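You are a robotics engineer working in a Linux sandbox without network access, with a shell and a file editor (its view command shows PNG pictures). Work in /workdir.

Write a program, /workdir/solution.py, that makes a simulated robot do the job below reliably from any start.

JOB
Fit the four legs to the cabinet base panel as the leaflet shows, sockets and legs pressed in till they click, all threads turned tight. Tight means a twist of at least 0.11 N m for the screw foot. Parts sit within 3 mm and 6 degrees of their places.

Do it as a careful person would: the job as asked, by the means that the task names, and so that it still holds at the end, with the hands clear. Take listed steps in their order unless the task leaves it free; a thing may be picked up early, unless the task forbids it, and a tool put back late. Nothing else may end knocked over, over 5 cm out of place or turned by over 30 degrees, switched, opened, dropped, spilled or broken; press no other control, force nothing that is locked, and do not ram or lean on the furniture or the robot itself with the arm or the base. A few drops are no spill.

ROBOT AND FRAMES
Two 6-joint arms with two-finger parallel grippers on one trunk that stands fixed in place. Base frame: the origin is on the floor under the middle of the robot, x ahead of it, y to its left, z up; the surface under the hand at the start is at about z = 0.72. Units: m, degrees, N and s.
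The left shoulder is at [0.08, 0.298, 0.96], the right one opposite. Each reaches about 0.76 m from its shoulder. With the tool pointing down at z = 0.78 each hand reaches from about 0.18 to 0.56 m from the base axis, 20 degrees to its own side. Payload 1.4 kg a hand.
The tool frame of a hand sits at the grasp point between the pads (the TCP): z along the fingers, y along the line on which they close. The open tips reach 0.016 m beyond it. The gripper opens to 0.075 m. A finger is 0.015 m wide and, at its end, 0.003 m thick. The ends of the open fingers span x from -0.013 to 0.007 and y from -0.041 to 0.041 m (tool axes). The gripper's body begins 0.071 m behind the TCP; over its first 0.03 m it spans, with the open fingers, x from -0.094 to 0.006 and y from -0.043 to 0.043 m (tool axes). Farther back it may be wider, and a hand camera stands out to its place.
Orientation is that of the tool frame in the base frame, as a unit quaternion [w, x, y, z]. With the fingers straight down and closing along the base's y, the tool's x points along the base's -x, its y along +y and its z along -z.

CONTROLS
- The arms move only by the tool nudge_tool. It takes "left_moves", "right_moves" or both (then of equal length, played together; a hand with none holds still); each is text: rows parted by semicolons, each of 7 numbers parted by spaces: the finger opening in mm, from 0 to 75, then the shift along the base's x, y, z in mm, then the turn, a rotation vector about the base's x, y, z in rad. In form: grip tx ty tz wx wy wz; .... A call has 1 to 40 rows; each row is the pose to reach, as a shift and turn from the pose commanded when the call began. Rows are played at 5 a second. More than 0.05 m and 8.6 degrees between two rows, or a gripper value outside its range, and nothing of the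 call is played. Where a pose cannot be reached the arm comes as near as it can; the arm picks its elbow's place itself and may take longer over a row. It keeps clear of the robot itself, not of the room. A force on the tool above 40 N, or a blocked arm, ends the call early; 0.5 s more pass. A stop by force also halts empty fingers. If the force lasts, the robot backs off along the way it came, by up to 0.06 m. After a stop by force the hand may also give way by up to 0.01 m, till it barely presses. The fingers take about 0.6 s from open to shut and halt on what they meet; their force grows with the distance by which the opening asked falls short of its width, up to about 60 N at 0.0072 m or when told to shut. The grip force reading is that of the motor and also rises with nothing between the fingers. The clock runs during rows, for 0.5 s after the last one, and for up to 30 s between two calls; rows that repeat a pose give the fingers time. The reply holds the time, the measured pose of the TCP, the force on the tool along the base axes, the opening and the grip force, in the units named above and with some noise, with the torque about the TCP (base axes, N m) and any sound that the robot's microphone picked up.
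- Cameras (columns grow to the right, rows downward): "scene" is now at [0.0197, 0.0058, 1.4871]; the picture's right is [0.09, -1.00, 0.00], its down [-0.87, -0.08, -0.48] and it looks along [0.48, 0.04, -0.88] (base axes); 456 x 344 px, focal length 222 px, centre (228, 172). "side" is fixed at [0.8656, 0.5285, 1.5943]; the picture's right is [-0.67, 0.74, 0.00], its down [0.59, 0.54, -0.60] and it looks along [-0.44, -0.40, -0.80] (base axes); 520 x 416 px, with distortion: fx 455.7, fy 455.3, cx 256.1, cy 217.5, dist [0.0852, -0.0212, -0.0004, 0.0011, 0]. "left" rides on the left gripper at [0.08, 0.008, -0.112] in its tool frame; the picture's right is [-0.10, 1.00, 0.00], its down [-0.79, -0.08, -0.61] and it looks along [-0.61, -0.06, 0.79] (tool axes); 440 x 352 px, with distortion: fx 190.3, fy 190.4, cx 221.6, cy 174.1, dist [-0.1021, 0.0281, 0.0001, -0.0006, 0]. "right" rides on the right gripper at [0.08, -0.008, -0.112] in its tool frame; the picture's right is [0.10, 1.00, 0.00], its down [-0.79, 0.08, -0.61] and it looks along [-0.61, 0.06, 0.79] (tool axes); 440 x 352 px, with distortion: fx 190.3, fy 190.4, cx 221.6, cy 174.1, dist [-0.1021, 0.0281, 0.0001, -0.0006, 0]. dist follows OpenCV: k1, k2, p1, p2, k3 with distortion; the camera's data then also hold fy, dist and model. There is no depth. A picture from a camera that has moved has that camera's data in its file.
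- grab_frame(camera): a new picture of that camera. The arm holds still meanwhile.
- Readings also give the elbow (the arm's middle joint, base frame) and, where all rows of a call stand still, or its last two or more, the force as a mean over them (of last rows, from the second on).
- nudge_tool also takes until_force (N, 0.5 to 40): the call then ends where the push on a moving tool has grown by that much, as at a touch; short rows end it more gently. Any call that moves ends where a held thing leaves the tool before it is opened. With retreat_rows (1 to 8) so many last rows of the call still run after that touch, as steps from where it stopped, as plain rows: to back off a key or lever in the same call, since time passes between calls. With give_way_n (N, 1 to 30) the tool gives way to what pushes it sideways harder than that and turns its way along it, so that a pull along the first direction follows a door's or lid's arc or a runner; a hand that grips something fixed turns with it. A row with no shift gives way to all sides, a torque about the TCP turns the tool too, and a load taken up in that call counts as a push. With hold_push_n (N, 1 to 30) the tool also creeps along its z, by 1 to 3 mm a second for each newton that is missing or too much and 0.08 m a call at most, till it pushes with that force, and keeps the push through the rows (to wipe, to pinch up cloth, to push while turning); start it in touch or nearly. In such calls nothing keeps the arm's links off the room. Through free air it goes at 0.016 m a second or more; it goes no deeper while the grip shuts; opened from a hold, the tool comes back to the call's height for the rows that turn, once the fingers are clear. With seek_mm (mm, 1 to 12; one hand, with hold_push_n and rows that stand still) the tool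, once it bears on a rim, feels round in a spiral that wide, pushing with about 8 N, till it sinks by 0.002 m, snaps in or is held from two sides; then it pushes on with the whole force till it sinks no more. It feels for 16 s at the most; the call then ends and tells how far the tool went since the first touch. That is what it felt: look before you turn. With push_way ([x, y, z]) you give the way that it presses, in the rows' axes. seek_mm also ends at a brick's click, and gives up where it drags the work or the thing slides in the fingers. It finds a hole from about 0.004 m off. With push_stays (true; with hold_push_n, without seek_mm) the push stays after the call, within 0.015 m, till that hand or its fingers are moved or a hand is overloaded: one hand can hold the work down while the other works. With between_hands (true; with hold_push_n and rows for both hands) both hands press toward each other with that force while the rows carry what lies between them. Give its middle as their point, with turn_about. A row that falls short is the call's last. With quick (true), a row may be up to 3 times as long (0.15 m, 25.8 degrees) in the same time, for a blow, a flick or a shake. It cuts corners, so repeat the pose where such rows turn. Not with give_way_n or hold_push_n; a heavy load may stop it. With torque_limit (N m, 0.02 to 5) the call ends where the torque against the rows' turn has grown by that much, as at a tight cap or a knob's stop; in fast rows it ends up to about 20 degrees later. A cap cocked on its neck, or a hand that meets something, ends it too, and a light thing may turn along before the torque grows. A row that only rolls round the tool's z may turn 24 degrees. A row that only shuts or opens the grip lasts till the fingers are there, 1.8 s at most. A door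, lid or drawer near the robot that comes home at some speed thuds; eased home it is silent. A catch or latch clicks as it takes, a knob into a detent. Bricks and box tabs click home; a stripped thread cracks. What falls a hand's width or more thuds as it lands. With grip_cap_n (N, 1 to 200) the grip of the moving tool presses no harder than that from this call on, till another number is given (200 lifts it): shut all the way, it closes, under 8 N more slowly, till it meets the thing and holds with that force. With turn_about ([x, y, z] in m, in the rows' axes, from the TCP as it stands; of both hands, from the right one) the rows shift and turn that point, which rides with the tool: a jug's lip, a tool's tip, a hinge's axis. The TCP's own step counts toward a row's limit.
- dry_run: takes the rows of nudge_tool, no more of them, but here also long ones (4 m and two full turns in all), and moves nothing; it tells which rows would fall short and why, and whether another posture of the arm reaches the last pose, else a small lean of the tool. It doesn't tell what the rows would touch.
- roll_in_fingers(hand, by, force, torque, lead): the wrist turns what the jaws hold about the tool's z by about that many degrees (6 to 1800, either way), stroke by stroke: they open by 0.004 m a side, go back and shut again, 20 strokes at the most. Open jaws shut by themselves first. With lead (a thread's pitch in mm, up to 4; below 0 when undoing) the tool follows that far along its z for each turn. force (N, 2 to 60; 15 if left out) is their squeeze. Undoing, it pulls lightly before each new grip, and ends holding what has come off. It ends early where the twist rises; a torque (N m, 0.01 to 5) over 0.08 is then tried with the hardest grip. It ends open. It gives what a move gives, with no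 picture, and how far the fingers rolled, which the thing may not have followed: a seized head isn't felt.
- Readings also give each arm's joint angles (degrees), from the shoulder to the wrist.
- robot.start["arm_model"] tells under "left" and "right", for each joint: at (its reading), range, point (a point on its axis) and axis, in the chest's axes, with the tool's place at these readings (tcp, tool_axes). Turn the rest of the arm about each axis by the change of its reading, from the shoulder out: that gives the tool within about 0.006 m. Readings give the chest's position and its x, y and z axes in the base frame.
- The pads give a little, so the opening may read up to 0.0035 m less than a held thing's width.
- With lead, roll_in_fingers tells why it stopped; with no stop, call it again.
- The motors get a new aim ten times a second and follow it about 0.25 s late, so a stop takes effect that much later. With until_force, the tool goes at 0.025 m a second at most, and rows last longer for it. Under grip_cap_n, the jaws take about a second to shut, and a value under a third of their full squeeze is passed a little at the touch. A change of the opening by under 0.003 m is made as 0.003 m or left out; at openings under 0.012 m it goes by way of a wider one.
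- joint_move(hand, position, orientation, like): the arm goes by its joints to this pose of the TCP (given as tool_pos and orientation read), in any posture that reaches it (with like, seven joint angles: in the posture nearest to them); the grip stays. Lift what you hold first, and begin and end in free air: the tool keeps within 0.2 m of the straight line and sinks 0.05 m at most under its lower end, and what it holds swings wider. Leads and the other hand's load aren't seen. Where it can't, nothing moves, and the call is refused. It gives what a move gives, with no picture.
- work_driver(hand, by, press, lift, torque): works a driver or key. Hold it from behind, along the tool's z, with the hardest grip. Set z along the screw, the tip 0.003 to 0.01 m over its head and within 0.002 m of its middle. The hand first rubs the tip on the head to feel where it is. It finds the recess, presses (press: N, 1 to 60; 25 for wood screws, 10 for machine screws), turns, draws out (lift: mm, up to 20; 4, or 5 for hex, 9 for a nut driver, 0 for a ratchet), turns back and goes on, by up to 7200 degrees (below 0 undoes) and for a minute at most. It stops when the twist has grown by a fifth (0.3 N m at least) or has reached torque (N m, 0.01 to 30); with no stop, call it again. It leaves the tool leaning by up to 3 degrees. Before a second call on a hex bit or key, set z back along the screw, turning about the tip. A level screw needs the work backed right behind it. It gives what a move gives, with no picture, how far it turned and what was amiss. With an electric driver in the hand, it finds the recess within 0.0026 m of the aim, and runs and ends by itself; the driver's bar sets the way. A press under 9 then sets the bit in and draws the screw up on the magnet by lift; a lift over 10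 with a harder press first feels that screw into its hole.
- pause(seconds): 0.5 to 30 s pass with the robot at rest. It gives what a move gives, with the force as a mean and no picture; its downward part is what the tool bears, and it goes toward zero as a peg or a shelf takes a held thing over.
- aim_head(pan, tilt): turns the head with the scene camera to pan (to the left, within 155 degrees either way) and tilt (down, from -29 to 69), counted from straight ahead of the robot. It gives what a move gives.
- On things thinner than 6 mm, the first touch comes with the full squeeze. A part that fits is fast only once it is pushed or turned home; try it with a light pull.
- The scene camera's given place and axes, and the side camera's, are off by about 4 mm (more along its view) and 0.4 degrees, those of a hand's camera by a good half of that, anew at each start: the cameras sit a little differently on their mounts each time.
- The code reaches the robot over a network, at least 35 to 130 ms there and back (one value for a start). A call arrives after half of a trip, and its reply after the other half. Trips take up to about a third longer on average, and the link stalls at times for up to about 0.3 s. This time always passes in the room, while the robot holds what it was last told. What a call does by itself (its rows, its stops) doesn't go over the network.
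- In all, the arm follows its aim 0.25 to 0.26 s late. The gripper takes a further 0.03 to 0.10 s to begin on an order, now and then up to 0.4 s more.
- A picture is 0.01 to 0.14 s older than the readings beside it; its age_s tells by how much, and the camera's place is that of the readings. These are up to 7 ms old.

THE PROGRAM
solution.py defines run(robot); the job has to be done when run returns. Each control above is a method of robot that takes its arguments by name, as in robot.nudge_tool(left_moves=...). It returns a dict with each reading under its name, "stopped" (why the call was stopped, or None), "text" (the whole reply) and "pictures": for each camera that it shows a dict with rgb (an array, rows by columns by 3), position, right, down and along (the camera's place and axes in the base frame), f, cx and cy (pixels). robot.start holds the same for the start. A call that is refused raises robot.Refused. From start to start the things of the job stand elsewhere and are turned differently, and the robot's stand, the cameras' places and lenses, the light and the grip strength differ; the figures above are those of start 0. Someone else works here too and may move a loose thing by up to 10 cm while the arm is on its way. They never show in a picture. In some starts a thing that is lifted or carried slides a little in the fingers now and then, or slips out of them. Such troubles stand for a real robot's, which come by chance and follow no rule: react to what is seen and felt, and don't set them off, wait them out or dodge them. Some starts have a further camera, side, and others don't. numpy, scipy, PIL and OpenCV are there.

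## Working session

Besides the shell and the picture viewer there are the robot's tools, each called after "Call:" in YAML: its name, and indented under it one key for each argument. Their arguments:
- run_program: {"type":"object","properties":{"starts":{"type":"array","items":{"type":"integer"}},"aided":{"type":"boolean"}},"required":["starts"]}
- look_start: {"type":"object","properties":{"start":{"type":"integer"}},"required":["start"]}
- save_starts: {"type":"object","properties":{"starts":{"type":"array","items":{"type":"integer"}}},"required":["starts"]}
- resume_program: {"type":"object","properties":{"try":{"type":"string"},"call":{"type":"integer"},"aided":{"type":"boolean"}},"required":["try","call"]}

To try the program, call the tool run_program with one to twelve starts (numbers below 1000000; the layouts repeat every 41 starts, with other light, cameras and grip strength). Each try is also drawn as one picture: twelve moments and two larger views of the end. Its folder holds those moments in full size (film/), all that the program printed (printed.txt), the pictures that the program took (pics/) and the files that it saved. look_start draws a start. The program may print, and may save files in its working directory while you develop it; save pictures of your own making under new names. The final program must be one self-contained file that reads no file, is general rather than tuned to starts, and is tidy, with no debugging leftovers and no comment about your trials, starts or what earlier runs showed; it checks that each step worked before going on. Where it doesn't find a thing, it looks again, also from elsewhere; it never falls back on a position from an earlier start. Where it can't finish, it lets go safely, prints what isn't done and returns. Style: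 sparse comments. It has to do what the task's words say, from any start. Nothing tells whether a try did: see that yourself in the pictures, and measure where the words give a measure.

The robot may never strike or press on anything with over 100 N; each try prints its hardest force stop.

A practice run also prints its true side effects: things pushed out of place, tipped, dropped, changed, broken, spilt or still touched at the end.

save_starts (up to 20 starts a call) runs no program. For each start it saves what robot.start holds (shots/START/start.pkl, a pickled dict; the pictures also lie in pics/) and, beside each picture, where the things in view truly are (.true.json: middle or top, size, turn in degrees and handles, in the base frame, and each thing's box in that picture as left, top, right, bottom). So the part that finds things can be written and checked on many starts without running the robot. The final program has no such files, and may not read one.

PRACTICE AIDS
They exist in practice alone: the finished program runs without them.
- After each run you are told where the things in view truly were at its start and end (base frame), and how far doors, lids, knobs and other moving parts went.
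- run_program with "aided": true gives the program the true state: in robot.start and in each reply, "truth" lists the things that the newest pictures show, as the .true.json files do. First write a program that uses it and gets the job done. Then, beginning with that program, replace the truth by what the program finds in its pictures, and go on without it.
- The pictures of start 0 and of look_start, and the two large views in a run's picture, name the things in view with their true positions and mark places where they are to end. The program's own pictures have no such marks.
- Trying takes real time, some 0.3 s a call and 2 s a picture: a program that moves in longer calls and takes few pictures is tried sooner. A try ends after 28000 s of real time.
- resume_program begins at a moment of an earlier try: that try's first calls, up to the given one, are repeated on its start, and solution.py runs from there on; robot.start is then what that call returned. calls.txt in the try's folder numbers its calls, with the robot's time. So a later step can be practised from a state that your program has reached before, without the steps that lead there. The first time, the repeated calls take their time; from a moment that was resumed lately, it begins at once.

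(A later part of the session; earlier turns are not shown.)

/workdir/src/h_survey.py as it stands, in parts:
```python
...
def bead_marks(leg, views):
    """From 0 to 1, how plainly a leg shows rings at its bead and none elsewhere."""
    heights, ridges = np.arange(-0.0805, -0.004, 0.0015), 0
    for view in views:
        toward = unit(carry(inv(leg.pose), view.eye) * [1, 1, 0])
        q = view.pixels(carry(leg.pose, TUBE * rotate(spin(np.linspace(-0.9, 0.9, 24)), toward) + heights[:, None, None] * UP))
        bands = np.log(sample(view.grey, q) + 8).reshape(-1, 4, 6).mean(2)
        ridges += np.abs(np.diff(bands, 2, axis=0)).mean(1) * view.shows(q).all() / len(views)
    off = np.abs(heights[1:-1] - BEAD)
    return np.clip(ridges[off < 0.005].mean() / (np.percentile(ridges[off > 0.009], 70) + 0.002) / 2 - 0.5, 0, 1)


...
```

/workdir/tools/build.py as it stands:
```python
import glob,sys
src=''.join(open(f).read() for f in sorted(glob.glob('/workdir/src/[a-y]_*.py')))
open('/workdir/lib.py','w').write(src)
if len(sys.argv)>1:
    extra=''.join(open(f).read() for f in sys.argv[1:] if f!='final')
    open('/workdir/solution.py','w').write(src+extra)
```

View /workdir/v/a.png

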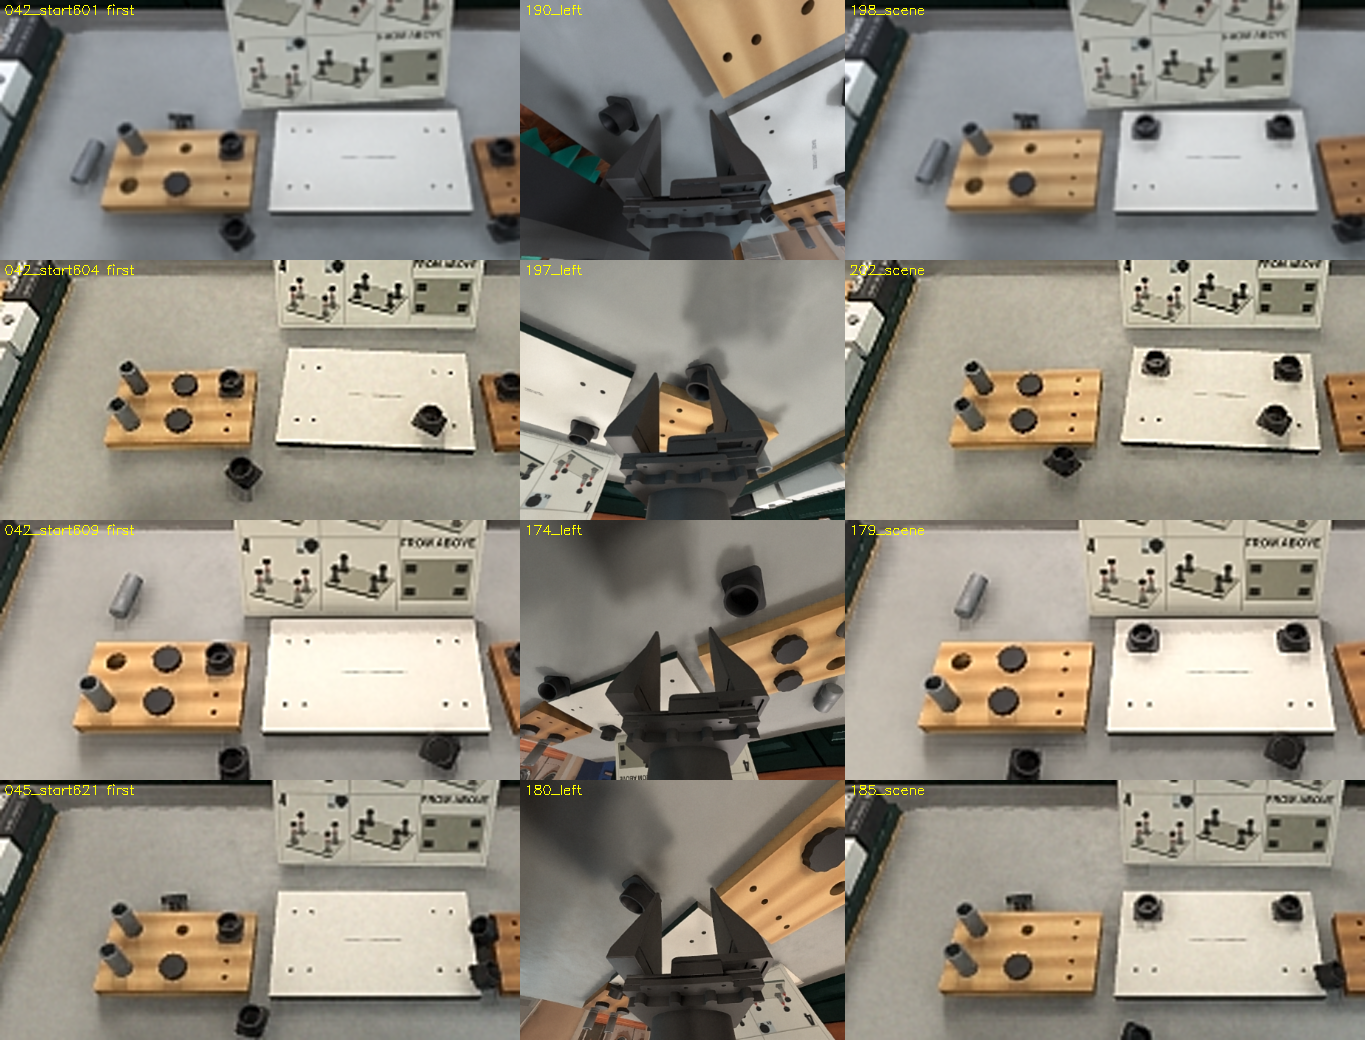

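View /workdir/v/b.png

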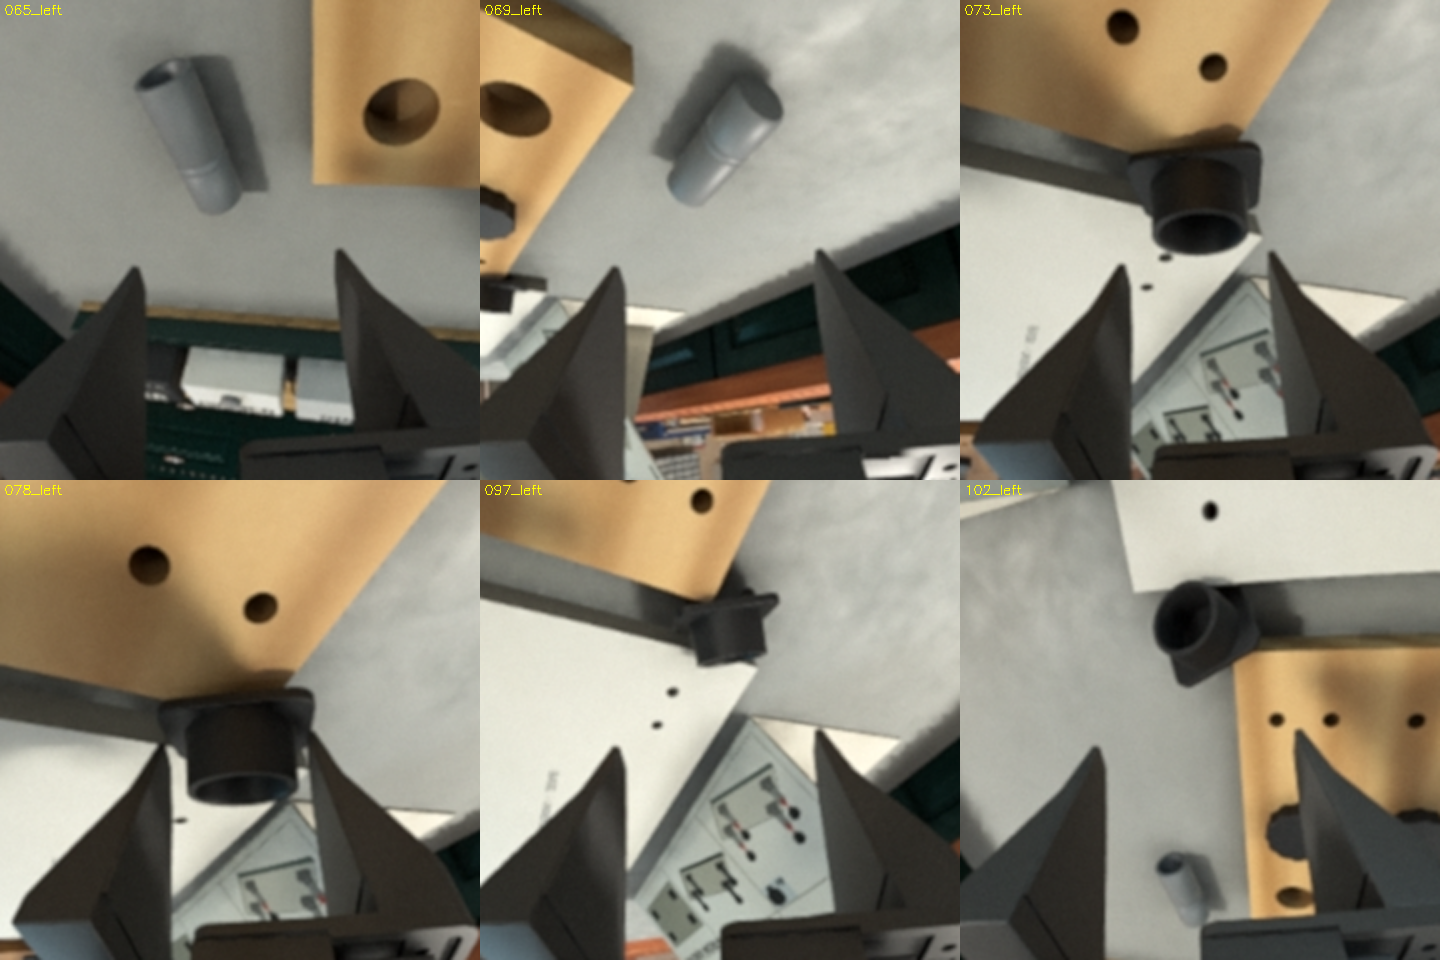

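```bash
cd /workdir; sed -i 's/bands = np.log(sample(view.grey, q) + 8)/bands = np.log(np.maximum(sample(view.grey, q), 0) + 8)/' src/h_survey.py; python3 tools/build.py final; diff solution.py bak/final_1.py; cp solution.py bak/final_2.py; python3 -c "import solution; print('ok')"; grep -n "np.log\|np.sqrt" solution.py | cut -c1-160
```

```text
1338c1338
<         bands = np.log(np.maximum(sample(view.grey, q), 0) + 8).reshape(-1, 4, 6).mean(2)
---
>         bands = np.log(sample(view.grey, q) + 8).reshape(-1, 4, 6).mean(2)
ok
136:            root = np.sqrt(np.maximum(reach, 0))
279:                out = cos * unit(toward) + side * np.sqrt(1 - cos ** 2) * np.cross(UP, unit(toward)) + 0 * heights
553:        merit = peak * np.sqrt(np.maximum(inner, 0)) * (1 - 0.5 * (offsets[1:-1] / reach) ** 2)
637:    slope = np.sqrt((fine ** 2 + coarse ** 2).sum((0, 3)) + (0.4 + 0.004 * view.grey) ** 2)
829:                doubt[i] = np.sqrt(np.percentile(dot(J @ self.cov, J), 80))
865:            score = np.sqrt(np.maximum(sides, 0)).sum(0) + 0.05 * cv2.blur(top, (2 * b, 2 * a))
1128:        self.tones = blur(np.dstack([np.log(view.grey + 8), view.tones[..., 1] / (view.grey + 8)]), 0.002 * self.scale)
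1338:        bands = np.log(np.maximum(sample(view.grey, q), 0) + 8).reshape(-1, 4, 6).mean(2)
1913:                worth = np.log(count) - 0.3 * worst - 1.5 * max(pitch - 42 * RAD, 0)
```

Call:
run_program:
  starts: [624,625,626,627,628,629,630,631,632,633,634,635]
  aided: false

```text
start 624: the program ran to its end; ended at 1743 s after 1099 calls; force stops 0; side effects: none; picture: runs/046_start624/film.png
truly, at the start (base frame, m): cabinet base panel middle [0.547, -0.009, 0.729], turned -89.0 degrees; leg socket middle [0.408, 0.267, 0.738], turned -90.0 degrees; leg socket middle [0.62, 0.252, 0.738], turned 87.0 degrees; leg socket middle [0.555, -0.257, 0.756], turned -180.0 degrees; leg socket middle [0.467, -0.16, 0.757], turned -165.0 degrees; cabinet leg middle [0.474, 0.438, 0.767], turned 0.0 degrees; cabinet leg middle [0.554, 0.437, 0.767], turned 0.0 degrees; cabinet leg middle [0.555, -0.433, 0.767], turned -180.0 degrees; cabinet leg middle [0.475, -0.433, 0.767], turned -180.0 degrees; screw foot middle [0.474, 0.35, 0.744], turned 0.0 degrees; screw foot middle [0.554, 0.349, 0.744], turned 0.0 degrees; screw foot middle [0.555, -0.345, 0.744], turned 180.0 degrees; screw foot middle [0.475, -0.345, 0.744], turned 180.0 degrees; brown parts board middle [0.515, -0.345, 0.733], turned -180.0 degrees; pine parts board middle [0.514, 0.35, 0.733], turned 0.0 degrees
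truly, at the end (base frame, m): cabinet base panel middle [0.55, -0.011, 0.729], turned -89.0 degrees; leg socket middle [0.611, 0.12, 0.747], turned -89.0 degrees; leg socket middle [0.487, 0.119, 0.747], turned 91.0 degrees; leg socket middle [0.614, -0.14, 0.747], turned -89.0 degrees; leg socket middle [0.49, -0.141, 0.747], turned -89.0 degrees; cabinet leg middle [0.487, 0.119, 0.786], turned -100.0 degrees; cabinet leg middle [0.611, 0.12, 0.786], turned 1.0 degrees; cabinet leg middle [0.614, -0.14, 0.786], turned -160.0 degrees; cabinet leg middle [0.49, -0.141, 0.786], turned -139.0 degrees; screw foot middle [0.487, 0.119, 0.825], turned -109.0 degrees; screw foot middle [0.611, 0.12, 0.825], turned -29.0 degrees; screw foot middle [0.614, -0.14, 0.825], turned 140.0 degrees; screw foot middle [0.49, -0.141, 0.825], turned -70.0 degrees
All sockets and legs have clicked and all feet are tight.

start 625: the program ran to its end; ended at 1801 s after 1200 calls; force stops 0; side effects: none; picture: runs/046_start625/film.png
truly, at the start (base frame, m): cabinet base panel middle [0.54, -0.05, 0.729], turned -90.0 degrees; leg socket middle [0.41, 0.155, 0.738], turned -91.0 degrees; leg socket middle [0.601, 0.15, 0.746], turned 85.0 degrees; leg socket middle [0.537, -0.308, 0.756], turned -178.0 degrees; leg socket middle [0.458, -0.202, 0.757], turned 141.0 degrees; cabinet leg middle [0.283, 0.276, 0.736], turned 90.0 degrees; cabinet leg middle [0.555, 0.383, 0.767], turned 0.0 degrees; cabinet leg middle [0.542, -0.484, 0.767], turned -178.0 degrees; cabinet leg middle [0.462, -0.486, 0.767], turned -178.0 degrees; screw foot middle [0.475, 0.295, 0.744], turned 0.0 degrees; screw foot middle [0.625, 0.294, 0.737], turned -100.0 degrees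; screw foot middle [0.539, -0.396, 0.744], turned -178.0 degrees; screw foot middle [0.459, -0.398, 0.744], turned -178.0 degrees; pine parts board middle [0.515, 0.295, 0.733], turned 0.0 degrees; brown parts board middle [0.499, -0.397, 0.733], turned -178.0 degrees
truly, at the end (base frame, m): cabinet base panel middle [0.543, -0.051, 0.729], turned -91.0 degrees; leg socket middle [0.606, 0.078, 0.747], turned 89.0 degrees; leg socket middle [0.482, 0.08, 0.747], turned 89.0 degrees; leg socket middle [0.603, -0.182, 0.747], turned -91.0 degrees; leg socket middle [0.479, -0.18, 0.747], turned -90.0 degrees; cabinet leg middle [0.606, 0.078, 0.786], turned 130.0 degrees; cabinet leg middle [0.482, 0.08, 0.786], turned -91.0 degrees; cabinet leg middle [0.603, -0.182, 0.786], turned -151.0 degrees; cabinet leg middle [0.479, -0.18, 0.786], turned 160.0 degrees; screw foot middle [0.482, 0.08, 0.825], turned 139.0 degrees; screw foot middle [0.606, 0.078, 0.825], turned -131.0 degrees; screw foot middle [0.603, -0.182, 0.825], turned -160.0 degrees; screw foot middle [0.479, -0.18, 0.825], turned 169.0 degrees
All sockets and legs have clicked and all feet are tight.

start 626: the program ran to its end; ended at 1874 s after 1174 calls; force stops 0; side effects: none; picture: runs/046_start626/film.png
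truly, at the start (base frame, m): cabinet base panel middle [0.53, -0.055, 0.729], turned -90.0 degrees; leg socket middle [0.397, 0.245, 0.739], turned -169.0 degrees; leg socket middle [0.555, 0.207, 0.756], turned 0.0 degrees; leg socket middle [0.543, -0.312, 0.756], turned 180.0 degrees; leg socket middle [0.448, -0.245, 0.743], turned 0.0 degrees; cabinet leg middle [0.475, 0.383, 0.767], turned 0.0 degrees; cabinet leg middle [0.555, 0.383, 0.767], turned 0.0 degrees; cabinet leg middle [0.542, -0.488, 0.767], turned 180.0 degrees; cabinet leg middle [0.462, -0.487, 0.767], turned 180.0 degrees; screw foot middle [0.475, 0.295, 0.744], turned 0.0 degrees; screw foot middle [0.555, 0.295, 0.744], turned 0.0 degrees; screw foot middle [0.61, -0.377, 0.737], turned 98.0 degrees; screw foot middle [0.462, -0.399, 0.744], turned 180.0 degrees; blue plug middle [0.38, 0.738, 0.738], turned 180.0 degrees; green plug middle [0.42, 0.738, 0.738], turned -180.0 degrees; lighting board middle [0.535, 0.765, 0.767], turned 180.0 degrees
truly, at the end (base frame, m): cabinet base panel middle [0.531, -0.054, 0.729], turned -90.0 degrees; leg socket middle [0.469, 0.076, 0.747], turned -90.0 degrees; leg socket middle [0.593, 0.075, 0.747], turned -90.0 degrees; leg socket middle [0.468, -0.184, 0.747], turned 90.0 degrees; leg socket middle [0.592, -0.185, 0.747], turned 90.0 degrees; cabinet leg middle [0.469, 0.076, 0.786], turned 130.0 degrees; cabinet leg middle [0.593, 0.075, 0.786], turned -100.0 degrees; cabinet leg middle [0.592, -0.185, 0.786], turned -150.0 degrees; cabinet leg middle [0.468, -0.184, 0.786], turned -140.0 degrees; screw foot middle [0.469, 0.076, 0.825], turned -150.0 degrees; screw foot middle [0.593, 0.075, 0.825], turned 1.0 degrees; screw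 foot middle [0.592, -0.185, 0.825], turned 110.0 degrees; screw foot middle [0.468, -0.184, 0.825], turned -49.0 degrees
All sockets and legs have clicked and all feet are tight.

start 627: the program ran to its end; ended at 1933 s after 1189 calls; force stops 0; side effects: none; picture: runs/046_start627/film.png
truly, at the start (base frame, m): cabinet base panel middle [0.547, -0.1, 0.729], turned -88.0 degrees; leg socket middle [0.409, 0.153, 0.743], turned -50.0 degrees; leg socket middle [0.555, 0.157, 0.756], turned 0.0 degrees; leg socket middle [0.555, -0.357, 0.756], turned -180.0 degrees; leg socket middle [0.391, -0.309, 0.739], turned 161.0 degrees; cabinet leg middle [0.475, 0.333, 0.767], turned 0.0 degrees; cabinet leg middle [0.46, 0.419, 0.736], turned 25.0 degrees; cabinet leg middle [0.555, -0.533, 0.767], turned -180.0 degrees; cabinet leg middle [0.475, -0.533, 0.767], turned -180.0 degrees; screw foot middle [0.475, 0.245, 0.744], turned 0.0 degrees; screw foot middle [0.555, 0.245, 0.744], turned 0.0 degrees; screw foot middle [0.638, -0.427, 0.737], turned -155.0 degrees; screw foot middle [0.475, -0.445, 0.744], turned 180.0 degrees; blue plug middle [0.38, 0.688, 0.738], turned 180.0 degrees; green plug middle [0.42, 0.688, 0.738], turned -180.0 degrees; blue plug middle [0.23, 0.688, 0.738], turned -180.0 degrees
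truly, at the end (base frame, m): cabinet base panel middle [0.549, -0.1, 0.729], turned -88.0 degrees; leg socket middle [0.483, 0.028, 0.747], turned -89.0 degrees; leg socket middle [0.607, 0.031, 0.747], turned -88.0 degrees; leg socket middle [0.49, -0.232, 0.747], turned -88.0 degrees; leg socket middle [0.614, -0.229, 0.747], turned 91.0 degrees; cabinet leg middle [0.483, 0.028, 0.786], turned -59.0 degrees; cabinet leg middle [0.607, 0.031, 0.786], turned 97.0 degrees; cabinet leg middle [0.614, -0.229, 0.786], turned -128.0 degrees; cabinet leg middle [0.49, -0.232, 0.786], turned -138.0 degrees; screw foot middle [0.483, 0.028, 0.825], turned -58.0 degrees; screw foot middle [0.607, 0.031, 0.825], turned -1.0 degrees; screw foot middle [0.614, -0.229, 0.825], turned -128.0 degrees; screw foot middle [0.49, -0.232, 0.825], turned 51.0 degrees; blue plug middle [0.23, 0.688, 0.738], turned -180.0 degrees; blue plug middle [0.38, 0.688, 0.738], turned 180.0 degrees; blue lead middle [0.305, 0.793, 0.735]
All sockets and legs have clicked and all feet are tight.

start 628: the program ran to its end; ended at 1639 s after 1055 calls; force stops 0; side effects: none; picture: runs/046_start628/film.png
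truly, at the start (base frame, m): cabinet base panel middle [0.49, 0.0, 0.729], turned -90.0 degrees; leg socket middle [0.329, 0.213, 0.739], turned 160.0 degrees; leg socket middle [0.505, 0.257, 0.756], turned 0.0 degrees; leg socket middle [0.505, -0.257, 0.756], turned -180.0 degrees; leg socket middle [0.391, -0.194, 0.752], turned -10.0 degrees; cabinet leg middle [0.425, 0.433, 0.767], turned 0.0 degrees; cabinet leg middle [0.505, 0.433, 0.767], turned 0.0 degrees; cabinet leg middle [0.505, -0.433, 0.767], turned -180.0 degrees; cabinet leg middle [0.425, -0.433, 0.767], turned -180.0 degrees; screw foot middle [0.425, 0.345, 0.744], turned 0.0 degrees; screw foot middle [0.505, 0.345, 0.744], turned 0.0 degrees; screw foot middle [0.505, -0.345, 0.744], turned -180.0 degrees; screw foot middle [0.425, -0.345, 0.744], turned -180.0 degrees; pine parts board middle [0.465, 0.345, 0.733], turned 0.0 degrees; brown parts board middle [0.465, -0.345, 0.733], turned -180.0 degrees; blue plug middle [0.18, 0.788, 0.738], turned -180.0 degrees
truly, at the end (base frame, m): cabinet base panel middle [0.491, 0.0, 0.729], turned -90.0 degrees; leg socket middle [0.429, 0.13, 0.747], turned 90.0 degrees; leg socket middle [0.553, 0.131, 0.747], turned -90.0 degrees; leg socket middle [0.553, -0.129, 0.747], turned -90.0 degrees; leg socket middle [0.429, -0.13, 0.747], turned -90.0 degrees; cabinet leg middle [0.429, 0.13, 0.786], turned 90.0 degrees; cabinet leg middle [0.553, 0.131, 0.786], turned 171.0 degrees; cabinet leg middle [0.553, -0.129, 0.786], turned -160.0 degrees; cabinet leg middle [0.429, -0.13, 0.786], turned 90.0 degrees; screw foot middle [0.429, 0.13, 0.825], turned 110.0 degrees; screw foot middle [0.553, 0.131, 0.825], turned 72.0 degrees; screw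 foot middle [0.553, -0.129, 0.825], turned 50.0 degrees; screw foot middle [0.429, -0.13, 0.825], turned 62.0 degrees
All sockets and legs have clicked and all feet are tight.

start 629: the program ran to its end; ended at 1916 s after 1239 calls; force stops 0; side effects: none; picture: runs/046_start629/film.png
truly, at the start (base frame, m): cabinet base panel middle [0.546, -0.107, 0.729], turned -92.0 degrees; leg socket middle [0.389, 0.143, 0.739], turned -165.0 degrees; leg socket middle [0.547, 0.163, 0.756], turned -4.0 degrees; leg socket middle [0.555, -0.357, 0.756], turned -180.0 degrees; leg socket middle [0.412, -0.206, 0.738], turned 84.0 degrees; cabinet leg middle [0.48, 0.345, 0.767], turned -4.0 degrees; cabinet leg middle [0.56, 0.339, 0.767], turned -4.0 degrees; cabinet leg middle [0.555, -0.533, 0.767], turned -180.0 degrees; cabinet leg middle [0.338, -0.59, 0.736], turned -31.0 degrees; screw foot middle [0.474, 0.257, 0.744], turned -4.0 degrees; screw foot middle [0.554, 0.251, 0.744], turned -4.0 degrees; screw foot middle [0.555, -0.445, 0.744], turned 180.0 degrees; screw foot middle [0.475, -0.445, 0.744], turned 180.0 degrees; blue plug middle [0.23, 0.688, 0.738], turned -180.0 degrees; blue plug middle [0.38, 0.688, 0.738], turned 180.0 degrees; green plug middle [0.42, 0.688, 0.738], turned -180.0 degrees
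truly, at the end (base frame, m): cabinet base panel middle [0.548, -0.109, 0.729], turned -92.0 degrees; leg socket middle [0.492, 0.024, 0.747], turned -92.0 degrees; leg socket middle [0.616, 0.018, 0.747], turned -93.0 degrees; leg socket middle [0.605, -0.241, 0.747], turned -92.0 degrees; leg socket middle [0.481, -0.236, 0.747], turned 88.0 degrees; cabinet leg middle [0.492, 0.024, 0.786], turned 28.0 degrees; cabinet leg middle [0.616, 0.018, 0.786], turned 28.0 degrees; cabinet leg middle [0.605, -0.241, 0.786], turned -152.0 degrees; cabinet leg middle [0.481, -0.236, 0.786], turned 127.0 degrees; screw foot middle [0.492, 0.024, 0.825], turned -112.0 degrees; screw foot middle [0.616, 0.018, 0.825], turned 28.0 degrees; screw foot middle [0.605, -0.241, 0.825], turned 147.0 degrees; screw foot middle [0.481, -0.236, 0.825], turned 167.0 degrees; blue plug middle [0.23, 0.688, 0.738], turned -180.0 degrees; blue plug middle [0.38, 0.688, 0.738], turned 180.0 degrees; blue lead middle [0.305, 0.793, 0.735]
All sockets and legs have clicked and all feet are tight.

start 630: the program ran to its end; ended at 1632 s after 1033 calls; force stops 0; side effects: none; picture: runs/046_start630/film.png
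truly, at the start (base frame, m): cabinet base panel middle [0.49, -0.05, 0.729], turned -90.0 degrees; leg socket middle [0.342, 0.167, 0.739], turned -42.0 degrees; leg socket middle [0.473, 0.15, 0.753], turned 26.0 degrees; leg socket middle [0.505, -0.307, 0.756], turned 180.0 degrees; leg socket middle [0.361, -0.259, 0.741], turned 56.0 degrees; cabinet leg middle [0.455, 0.447, 0.763], turned -106.0 degrees; cabinet leg middle [0.505, 0.383, 0.767], turned 0.0 degrees; cabinet leg middle [0.505, -0.483, 0.767], turned 180.0 degrees; cabinet leg middle [0.425, -0.483, 0.767], turned 180.0 degrees; screw foot middle [0.425, 0.295, 0.744], turned 0.0 degrees; screw foot middle [0.505, 0.295, 0.744], turned 0.0 degrees; screw foot middle [0.505, -0.395, 0.744], turned 180.0 degrees; screw foot middle [0.425, -0.395, 0.744], turned 180.0 degrees; pine parts board middle [0.465, 0.295, 0.733], turned 0.0 degrees; brown parts board middle [0.465, -0.395, 0.733], turned 180.0 degrees; blue plug middle [0.33, 0.738, 0.738], turned 180.0 degrees
truly, at the end (base frame, m): cabinet base panel middle [0.491, -0.05, 0.729], turned -90.0 degrees; leg socket middle [0.429, 0.08, 0.747], turned -90.0 degrees; leg socket middle [0.553, 0.08, 0.747], turned 90.0 degrees; leg socket middle [0.552, -0.18, 0.747], turned -90.0 degrees; leg socket middle [0.428, -0.18, 0.747], turned 90.0 degrees; cabinet leg middle [0.429, 0.08, 0.786], turned -148.0 degrees; cabinet leg middle [0.553, 0.08, 0.786], turned -51.0 degrees; cabinet leg middle [0.552, -0.18, 0.786], turned -161.0 degrees; cabinet leg middle [0.428, -0.18, 0.786], turned -140.0 degrees; screw foot middle [0.429, 0.08, 0.825], turned -144.0 degrees; screw foot middle [0.553, 0.08, 0.825], turned 20.0 degrees; screw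 foot middle [0.552, -0.18, 0.825], turned -140.0 degrees; screw foot middle [0.428, -0.18, 0.825], turned -80.0 degrees; blue plug middle [0.18, 0.738, 0.738], turned -180.0 degrees; blue plug middle [0.33, 0.738, 0.738], turned 180.0 degrees
All sockets and legs have clicked and all feet are tight.

start 631: the program ran to its end; ended at 1883 s after 1205 calls; force stops 0; side effects: none; picture: runs/046_start631/film.png
truly, at the start (base frame, m): cabinet base panel middle [0.54, 0.05, 0.729], turned -90.0 degrees; leg socket middle [0.4, 0.364, 0.739], turned 167.0 degrees; leg socket middle [0.559, 0.249, 0.753], turned 146.0 degrees; leg socket middle [0.621, -0.172, 0.743], turned 59.0 degrees; leg socket middle [0.44, -0.141, 0.743], turned -177.0 degrees; cabinet leg middle [0.475, 0.483, 0.767], turned 0.0 degrees; cabinet leg middle [0.555, 0.483, 0.767], turned 0.0 degrees; cabinet leg middle [0.538, -0.446, 0.763], turned -165.0 degrees; cabinet leg middle [0.475, -0.383, 0.767], turned -180.0 degrees; screw foot middle [0.475, 0.395, 0.744], turned 0.0 degrees; screw foot middle [0.555, 0.395, 0.744], turned 0.0 degrees; screw foot middle [0.623, -0.257, 0.737], turned -80.0 degrees; screw foot middle [0.475, -0.295, 0.744], turned -180.0 degrees; brown parts board middle [0.515, -0.295, 0.733], turned -180.0 degrees; pine parts board middle [0.515, 0.395, 0.733], turned 0.0 degrees
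truly, at the end (base frame, m): cabinet base panel middle [0.544, 0.053, 0.729], turned -90.0 degrees; leg socket middle [0.482, 0.183, 0.747], turned 90.0 degrees; leg socket middle [0.606, 0.183, 0.747], turned -90.0 degrees; leg socket middle [0.483, -0.077, 0.747], turned 90.0 degrees; leg socket middle [0.607, -0.077, 0.747], turned -90.0 degrees; cabinet leg middle [0.482, 0.183, 0.786], turned -40.0 degrees; cabinet leg middle [0.606, 0.183, 0.786], turned 10.0 degrees; cabinet leg middle [0.607, -0.077, 0.786], turned -75.0 degrees; cabinet leg middle [0.483, -0.077, 0.786], turned -90.0 degrees; screw foot middle [0.606, 0.183, 0.825], turned -99.0 degrees; screw foot middle [0.482, 0.183, 0.825], turned -19.0 degrees; screw foot middle [0.607, -0.077, 0.825], turned -20.0 degrees; screw foot middle [0.483, -0.077, 0.825], turned -180.0 degrees
All sockets and legs have clicked and all feet are tight.

start 632: the program ran to its end; ended at 1870 s after 1221 calls; force stops 0; side effects: none; picture: runs/046_start632/film.png
truly, at the start (base frame, m): cabinet base panel middle [0.54, -0.1, 0.729], turned -90.0 degrees; leg socket middle [0.386, 0.169, 0.739], turned -169.0 degrees; leg socket middle [0.555, 0.157, 0.756], turned 0.0 degrees; leg socket middle [0.582, -0.348, 0.756], turned -175.0 degrees; leg socket middle [0.394, -0.317, 0.739], turned 136.0 degrees; cabinet leg middle [0.368, 0.387, 0.736], turned 72.0 degrees; cabinet leg middle [0.555, 0.333, 0.767], turned 0.0 degrees; cabinet leg middle [0.596, -0.523, 0.767], turned -175.0 degrees; cabinet leg middle [0.516, -0.53, 0.767], turned -175.0 degrees; screw foot middle [0.475, 0.245, 0.744], turned 0.0 degrees; screw foot middle [0.555, 0.245, 0.744], turned 0.0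 degrees; screw foot middle [0.589, -0.436, 0.744], turned -175.0 degrees; screw foot middle [0.509, -0.442, 0.744], turned -175.0 degrees; pine parts board middle [0.515, 0.245, 0.733], turned 0.0 degrees; brown parts board middle [0.549, -0.439, 0.733], turned -175.0 degrees
truly, at the end (base frame, m): cabinet base panel middle [0.544, -0.1, 0.729], turned -91.0 degrees; leg socket middle [0.484, 0.031, 0.747], turned 89.0 degrees; leg socket middle [0.608, 0.029, 0.747], turned -91.0 degrees; leg socket middle [0.604, -0.231, 0.747], turned -91.0 degrees; leg socket middle [0.48, -0.229, 0.747], turned 89.0 degrees; cabinet leg middle [0.608, 0.029, 0.786], turned 148.0 degrees; cabinet leg middle [0.484, 0.031, 0.786], turned -41.0 degrees; cabinet leg middle [0.604, -0.231, 0.786], turned 179.0 degrees; cabinet leg middle [0.48, -0.229, 0.786], turned -160.0 degrees; screw foot middle [0.484, 0.031, 0.825], turned -1.0 degrees; screw foot middle [0.608, 0.029, 0.825], turned 10.0 degrees; screw foot middle [0.604, -0.231, 0.825], turned -150.0 degrees; screw foot middle [0.48, -0.229, 0.825], turned -111.0 degrees; blue plug middle [0.23, 0.688, 0.738], turned -180.0 degrees; blue plug middle [0.38, 0.688, 0.738], turned 180.0 degrees; blue lead middle [0.305, 0.793, 0.735]
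All sockets and legs have clicked and all feet are tight.

start 633: the program ran to its end; ended at 1661 s after 1056 calls; force stops 0; side effects: none; picture: runs/046_start633/film.png
truly, at the start (base frame, m): cabinet base panel middle [0.49, 0.0, 0.729], turned -90.0 degrees; leg socket middle [0.42, 0.202, 0.753], turned 172.0 degrees; leg socket middle [0.505, 0.257, 0.756], turned 0.0 degrees; leg socket middle [0.505, -0.257, 0.756], turned -180.0 degrees; leg socket middle [0.363, -0.18, 0.739], turned 100.0 degrees; cabinet leg middle [0.425, 0.433, 0.767], turned 0.0 degrees; cabinet leg middle [0.505, 0.433, 0.767], turned 0.0 degrees; cabinet leg middle [0.505, -0.433, 0.767], turned -180.0 degrees; cabinet leg middle [0.425, -0.433, 0.767], turned -180.0 degrees; screw foot middle [0.425, 0.345, 0.744], turned 0.0 degrees; screw foot middle [0.572, 0.332, 0.737], turned 157.0 degrees; screw foot middle [0.505, -0.345, 0.744], turned -180.0 degrees; screw foot middle [0.425, -0.345, 0.744], turned -180.0 degrees; pine parts board middle [0.465, 0.345, 0.733], turned 0.0 degrees; brown parts board middle [0.465, -0.345, 0.733], turned -180.0 degrees
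truly, at the end (base frame, m): cabinet base panel middle [0.492, 0.0, 0.729], turned -90.0 degrees; leg socket middle [0.43, 0.131, 0.747], turned -90.0 degrees; leg socket middle [0.554, 0.13, 0.747], turned 89.0 degrees; leg socket middle [0.554, -0.13, 0.747], turned -90.0 degrees; leg socket middle [0.43, -0.129, 0.747], turned 90.0 degrees; cabinet leg middle [0.43, 0.131, 0.786], turned 90.0 degrees; cabinet leg middle [0.554, 0.13, 0.786], turned -40.0 degrees; cabinet leg middle [0.554, -0.13, 0.786], turned -110.0 degrees; cabinet leg middle [0.43, -0.129, 0.786], turned 89.0 degrees; screw foot middle [0.43, 0.131, 0.825], turned 129.0 degrees; screw foot middle [0.554, 0.13, 0.825], turned -170.0 degrees; screw foot middle [0.554, -0.13, 0.825], turned 170.0 degrees; screw foot middle [0.43, -0.129, 0.825], turned -100.0 degrees; blue plug middle [0.18, 0.788, 0.738], turned -180.0 degrees; blue plug middle [0.33, 0.788, 0.738], turned 180.0 degrees
All sockets and legs have clicked and all feet are tight.

start 634: the program ran to its end; ended at 1567 s after 1050 calls; force stops 0; side effects: none; picture: runs/046_start634/film.png
truly, at the start (base frame, m): cabinet base panel middle [0.542, -0.061, 0.729], turned -92.0 degrees; leg socket middle [0.4, 0.199, 0.739], turned 92.0 degrees; leg socket middle [0.555, 0.207, 0.756], turned 0.0 degrees; leg socket middle [0.555, -0.307, 0.756], turned -180.0 degrees; leg socket middle [0.408, -0.198, 0.739], turned 81.0 degrees; cabinet leg middle [0.475, 0.383, 0.767], turned 0.0 degrees; cabinet leg middle [0.555, 0.383, 0.767], turned 0.0 degrees; cabinet leg middle [0.555, -0.483, 0.767], turned -180.0 degrees; cabinet leg middle [0.475, -0.483, 0.767], turned -180.0 degrees; screw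 foot middle [0.475, 0.295, 0.744], turned 0.0 degrees; screw foot middle [0.555, 0.295, 0.744], turned 0.0 degrees; screw foot middle [0.555, -0.395, 0.744], turned -180.0 degrees; screw foot middle [0.475, -0.395, 0.744], turned -180.0 degrees; blue plug middle [0.23, 0.738, 0.738], turned -180.0 degrees; pine parts board middle [0.515, 0.295, 0.733], turned 0.0 degrees; blue plug middle [0.38, 0.738, 0.738], turned 180.0 degrees
truly, at the end (base frame, m): cabinet base panel middle [0.544, -0.061, 0.729], turned -91.0 degrees; leg socket middle [0.485, 0.071, 0.747], turned 89.0 degrees; leg socket middle [0.609, 0.068, 0.747], turned -91.0 degrees; leg socket middle [0.603, -0.192, 0.747], turned -91.0 degrees; leg socket middle [0.479, -0.189, 0.747], turned 88.0 degrees; cabinet leg middle [0.485, 0.071, 0.786], turned -52.0 degrees; cabinet leg middle [0.609, 0.068, 0.786], turned -91.0 degrees; cabinet leg middle [0.603, -0.192, 0.786], turned -131.0 degrees; cabinet leg middle [0.479, -0.189, 0.786], turned 29.0 degrees; screw foot middle [0.485, 0.071, 0.825], turned -11.0 degrees; screw foot middle [0.609, 0.068, 0.825], turned 9.0 degrees; screw foot middle [0.603, -0.192, 0.825], turned 148.0 degrees; screw foot middle [0.479, -0.189, 0.825], turned -90.0 degrees
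All sockets and legs have clicked and all feet are tight.

start 635: the program ran to its end; ended at 1712 s after 1098 calls; force stops 0; side effects: none; picture: runs/046_start635/film.png
truly, at the start (base frame, m): cabinet base panel middle [0.473, -0.145, 0.729], turned 86.0 degrees; leg socket middle [0.348, 0.154, 0.739], turned 165.0 degrees; leg socket middle [0.505, 0.107, 0.756], turned 0.0 degrees; leg socket middle [0.531, -0.405, 0.756], turned -173.0 degrees; leg socket middle [0.424, -0.305, 0.757], turned 74.0 degrees; cabinet leg middle [0.425, 0.283, 0.767], turned 0.0 degrees; cabinet leg middle [0.593, 0.358, 0.736], turned -171.0 degrees; cabinet leg middle [0.552, -0.58, 0.767], turned -173.0 degrees; cabinet leg middle [0.473, -0.59, 0.767], turned -173.0 degrees; screw foot middle [0.425, 0.195, 0.744], turned 0.0 degrees; screw foot middle [0.571, 0.238, 0.737], turned -128.0 degrees; screw foot middle [0.542, -0.493, 0.744], turned -173.0 degrees; screw foot middle [0.462, -0.502, 0.744], turned -173.0 degrees; blue plug middle [0.33, 0.638, 0.738], turned 180.0 degrees; green plug middle [0.37, 0.638, 0.738], turned -180.0 degrees; lighting board middle [0.485, 0.665, 0.767], turned 180.0 degrees
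truly, at the end (base frame, m): cabinet base panel middle [0.472, -0.145, 0.729], turned 86.0 degrees; leg socket middle [0.542, -0.02, 0.747], turned 87.0 degrees; leg socket middle [0.419, -0.012, 0.747], turned -94.0 degrees; leg socket middle [0.525, -0.279, 0.747], turned 86.0 degrees; leg socket middle [0.401, -0.271, 0.747], turned 86.0 degrees; cabinet leg middle [0.419, -0.012, 0.786], turned -144.0 degrees; cabinet leg middle [0.542, -0.02, 0.786], turned -154.0 degrees; cabinet leg middle [0.525, -0.279, 0.786], turned 146.0 degrees; cabinet leg middle [0.401, -0.271, 0.786], turned 86.0 degrees; screw foot middle [0.419, -0.012, 0.825], turned -64.0 degrees; screw foot middle [0.542, -0.02, 0.825], turned 137.0 degrees; screw foot middle [0.525, -0.279, 0.825], turned -144.0 degrees; screw foot middle [0.401, -0.271, 0.825], turned 86.0 degrees; blue lead middle [0.255, 0.743, 0.735]
All sockets and legs have clicked and all feet are tight.
```

```bash
cd /workdir; cmp solution.py bak/final_2.py && cmp solution.py runs/046_start635/solution.py && echo "solution.py is the tested file"; python3 - <<'E'
import cv2,glob,numpy as np
ims=[]
for d in sorted(glob.glob('runs/046_*')):
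    im=cv2.imread(sorted(glob.glob(d+'/film/*.png'))[-1]); h,w=im.shape[:2]
    c=cv2.resize(im[int(.22*h):int(.72*h),int(.22*w):int(.88*w)],(500,286),interpolation=cv2.INTER_CUBIC)
    cv2.putText(c,d[-3:],(4,18),0,0.6,(0,255,255),2); ims.append(c)
cv2.imwrite('v/a.png',np.vstack([np.hstack(ims[i:i+3]) for i in range(0,12,3)]))
E
```

```text
solution.py is the tested file
```

View /workdir/v/a.png

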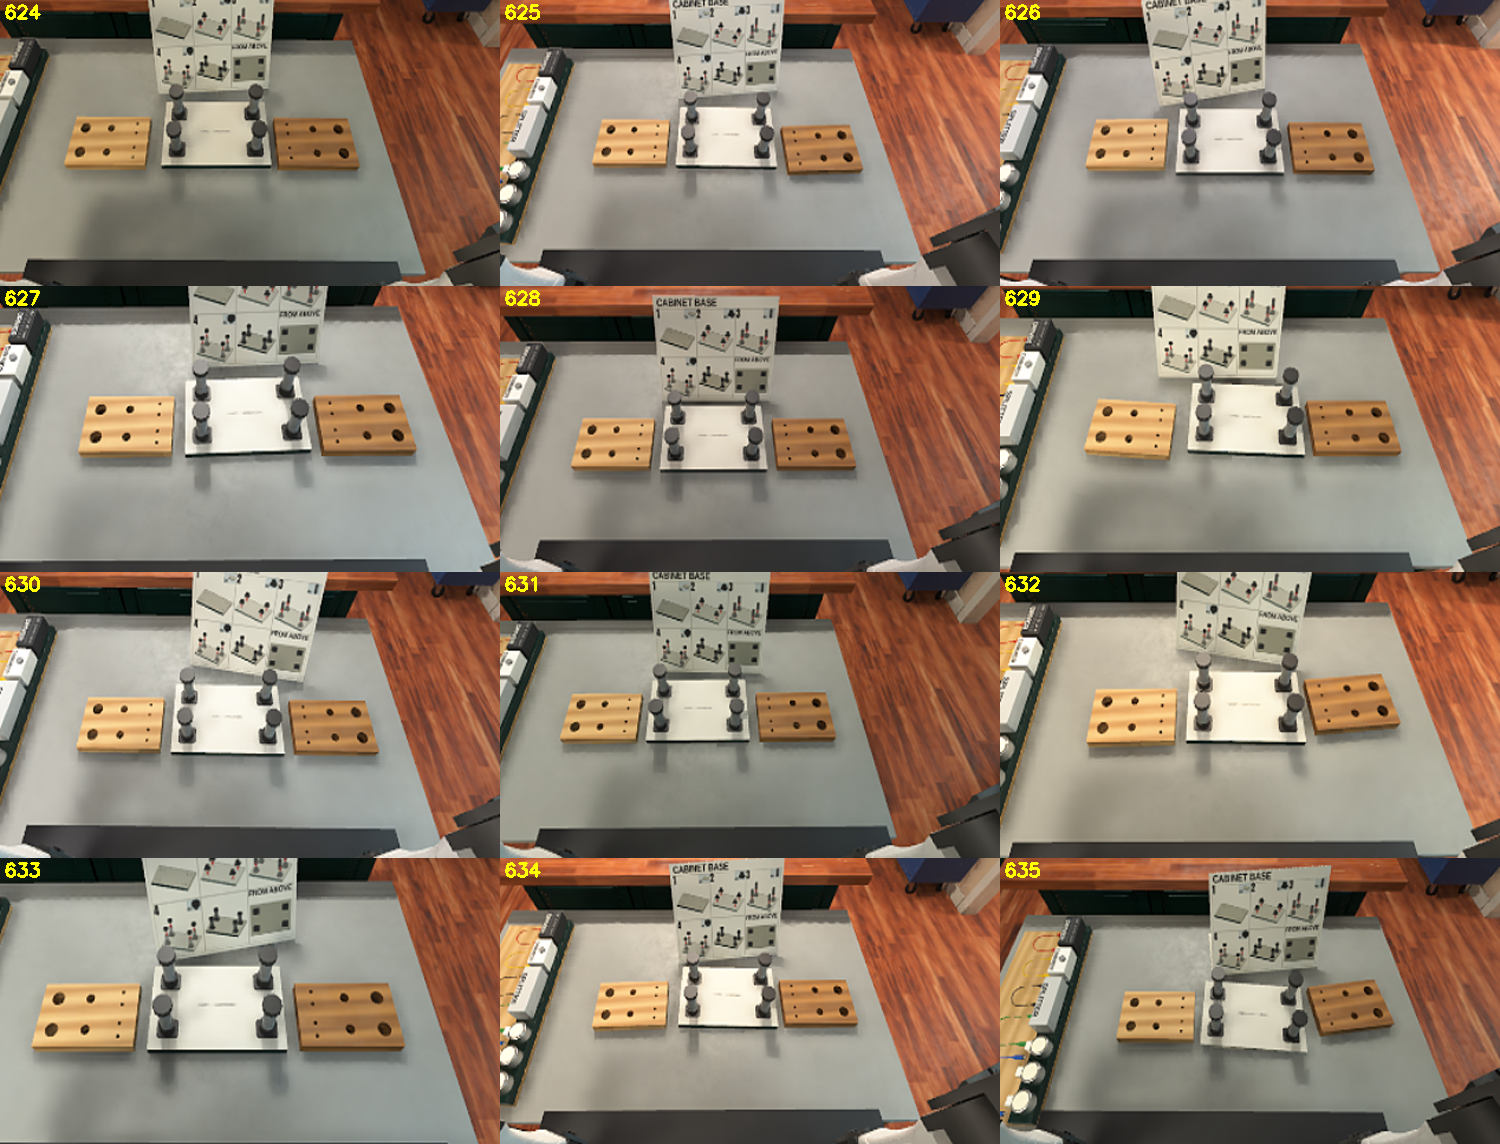

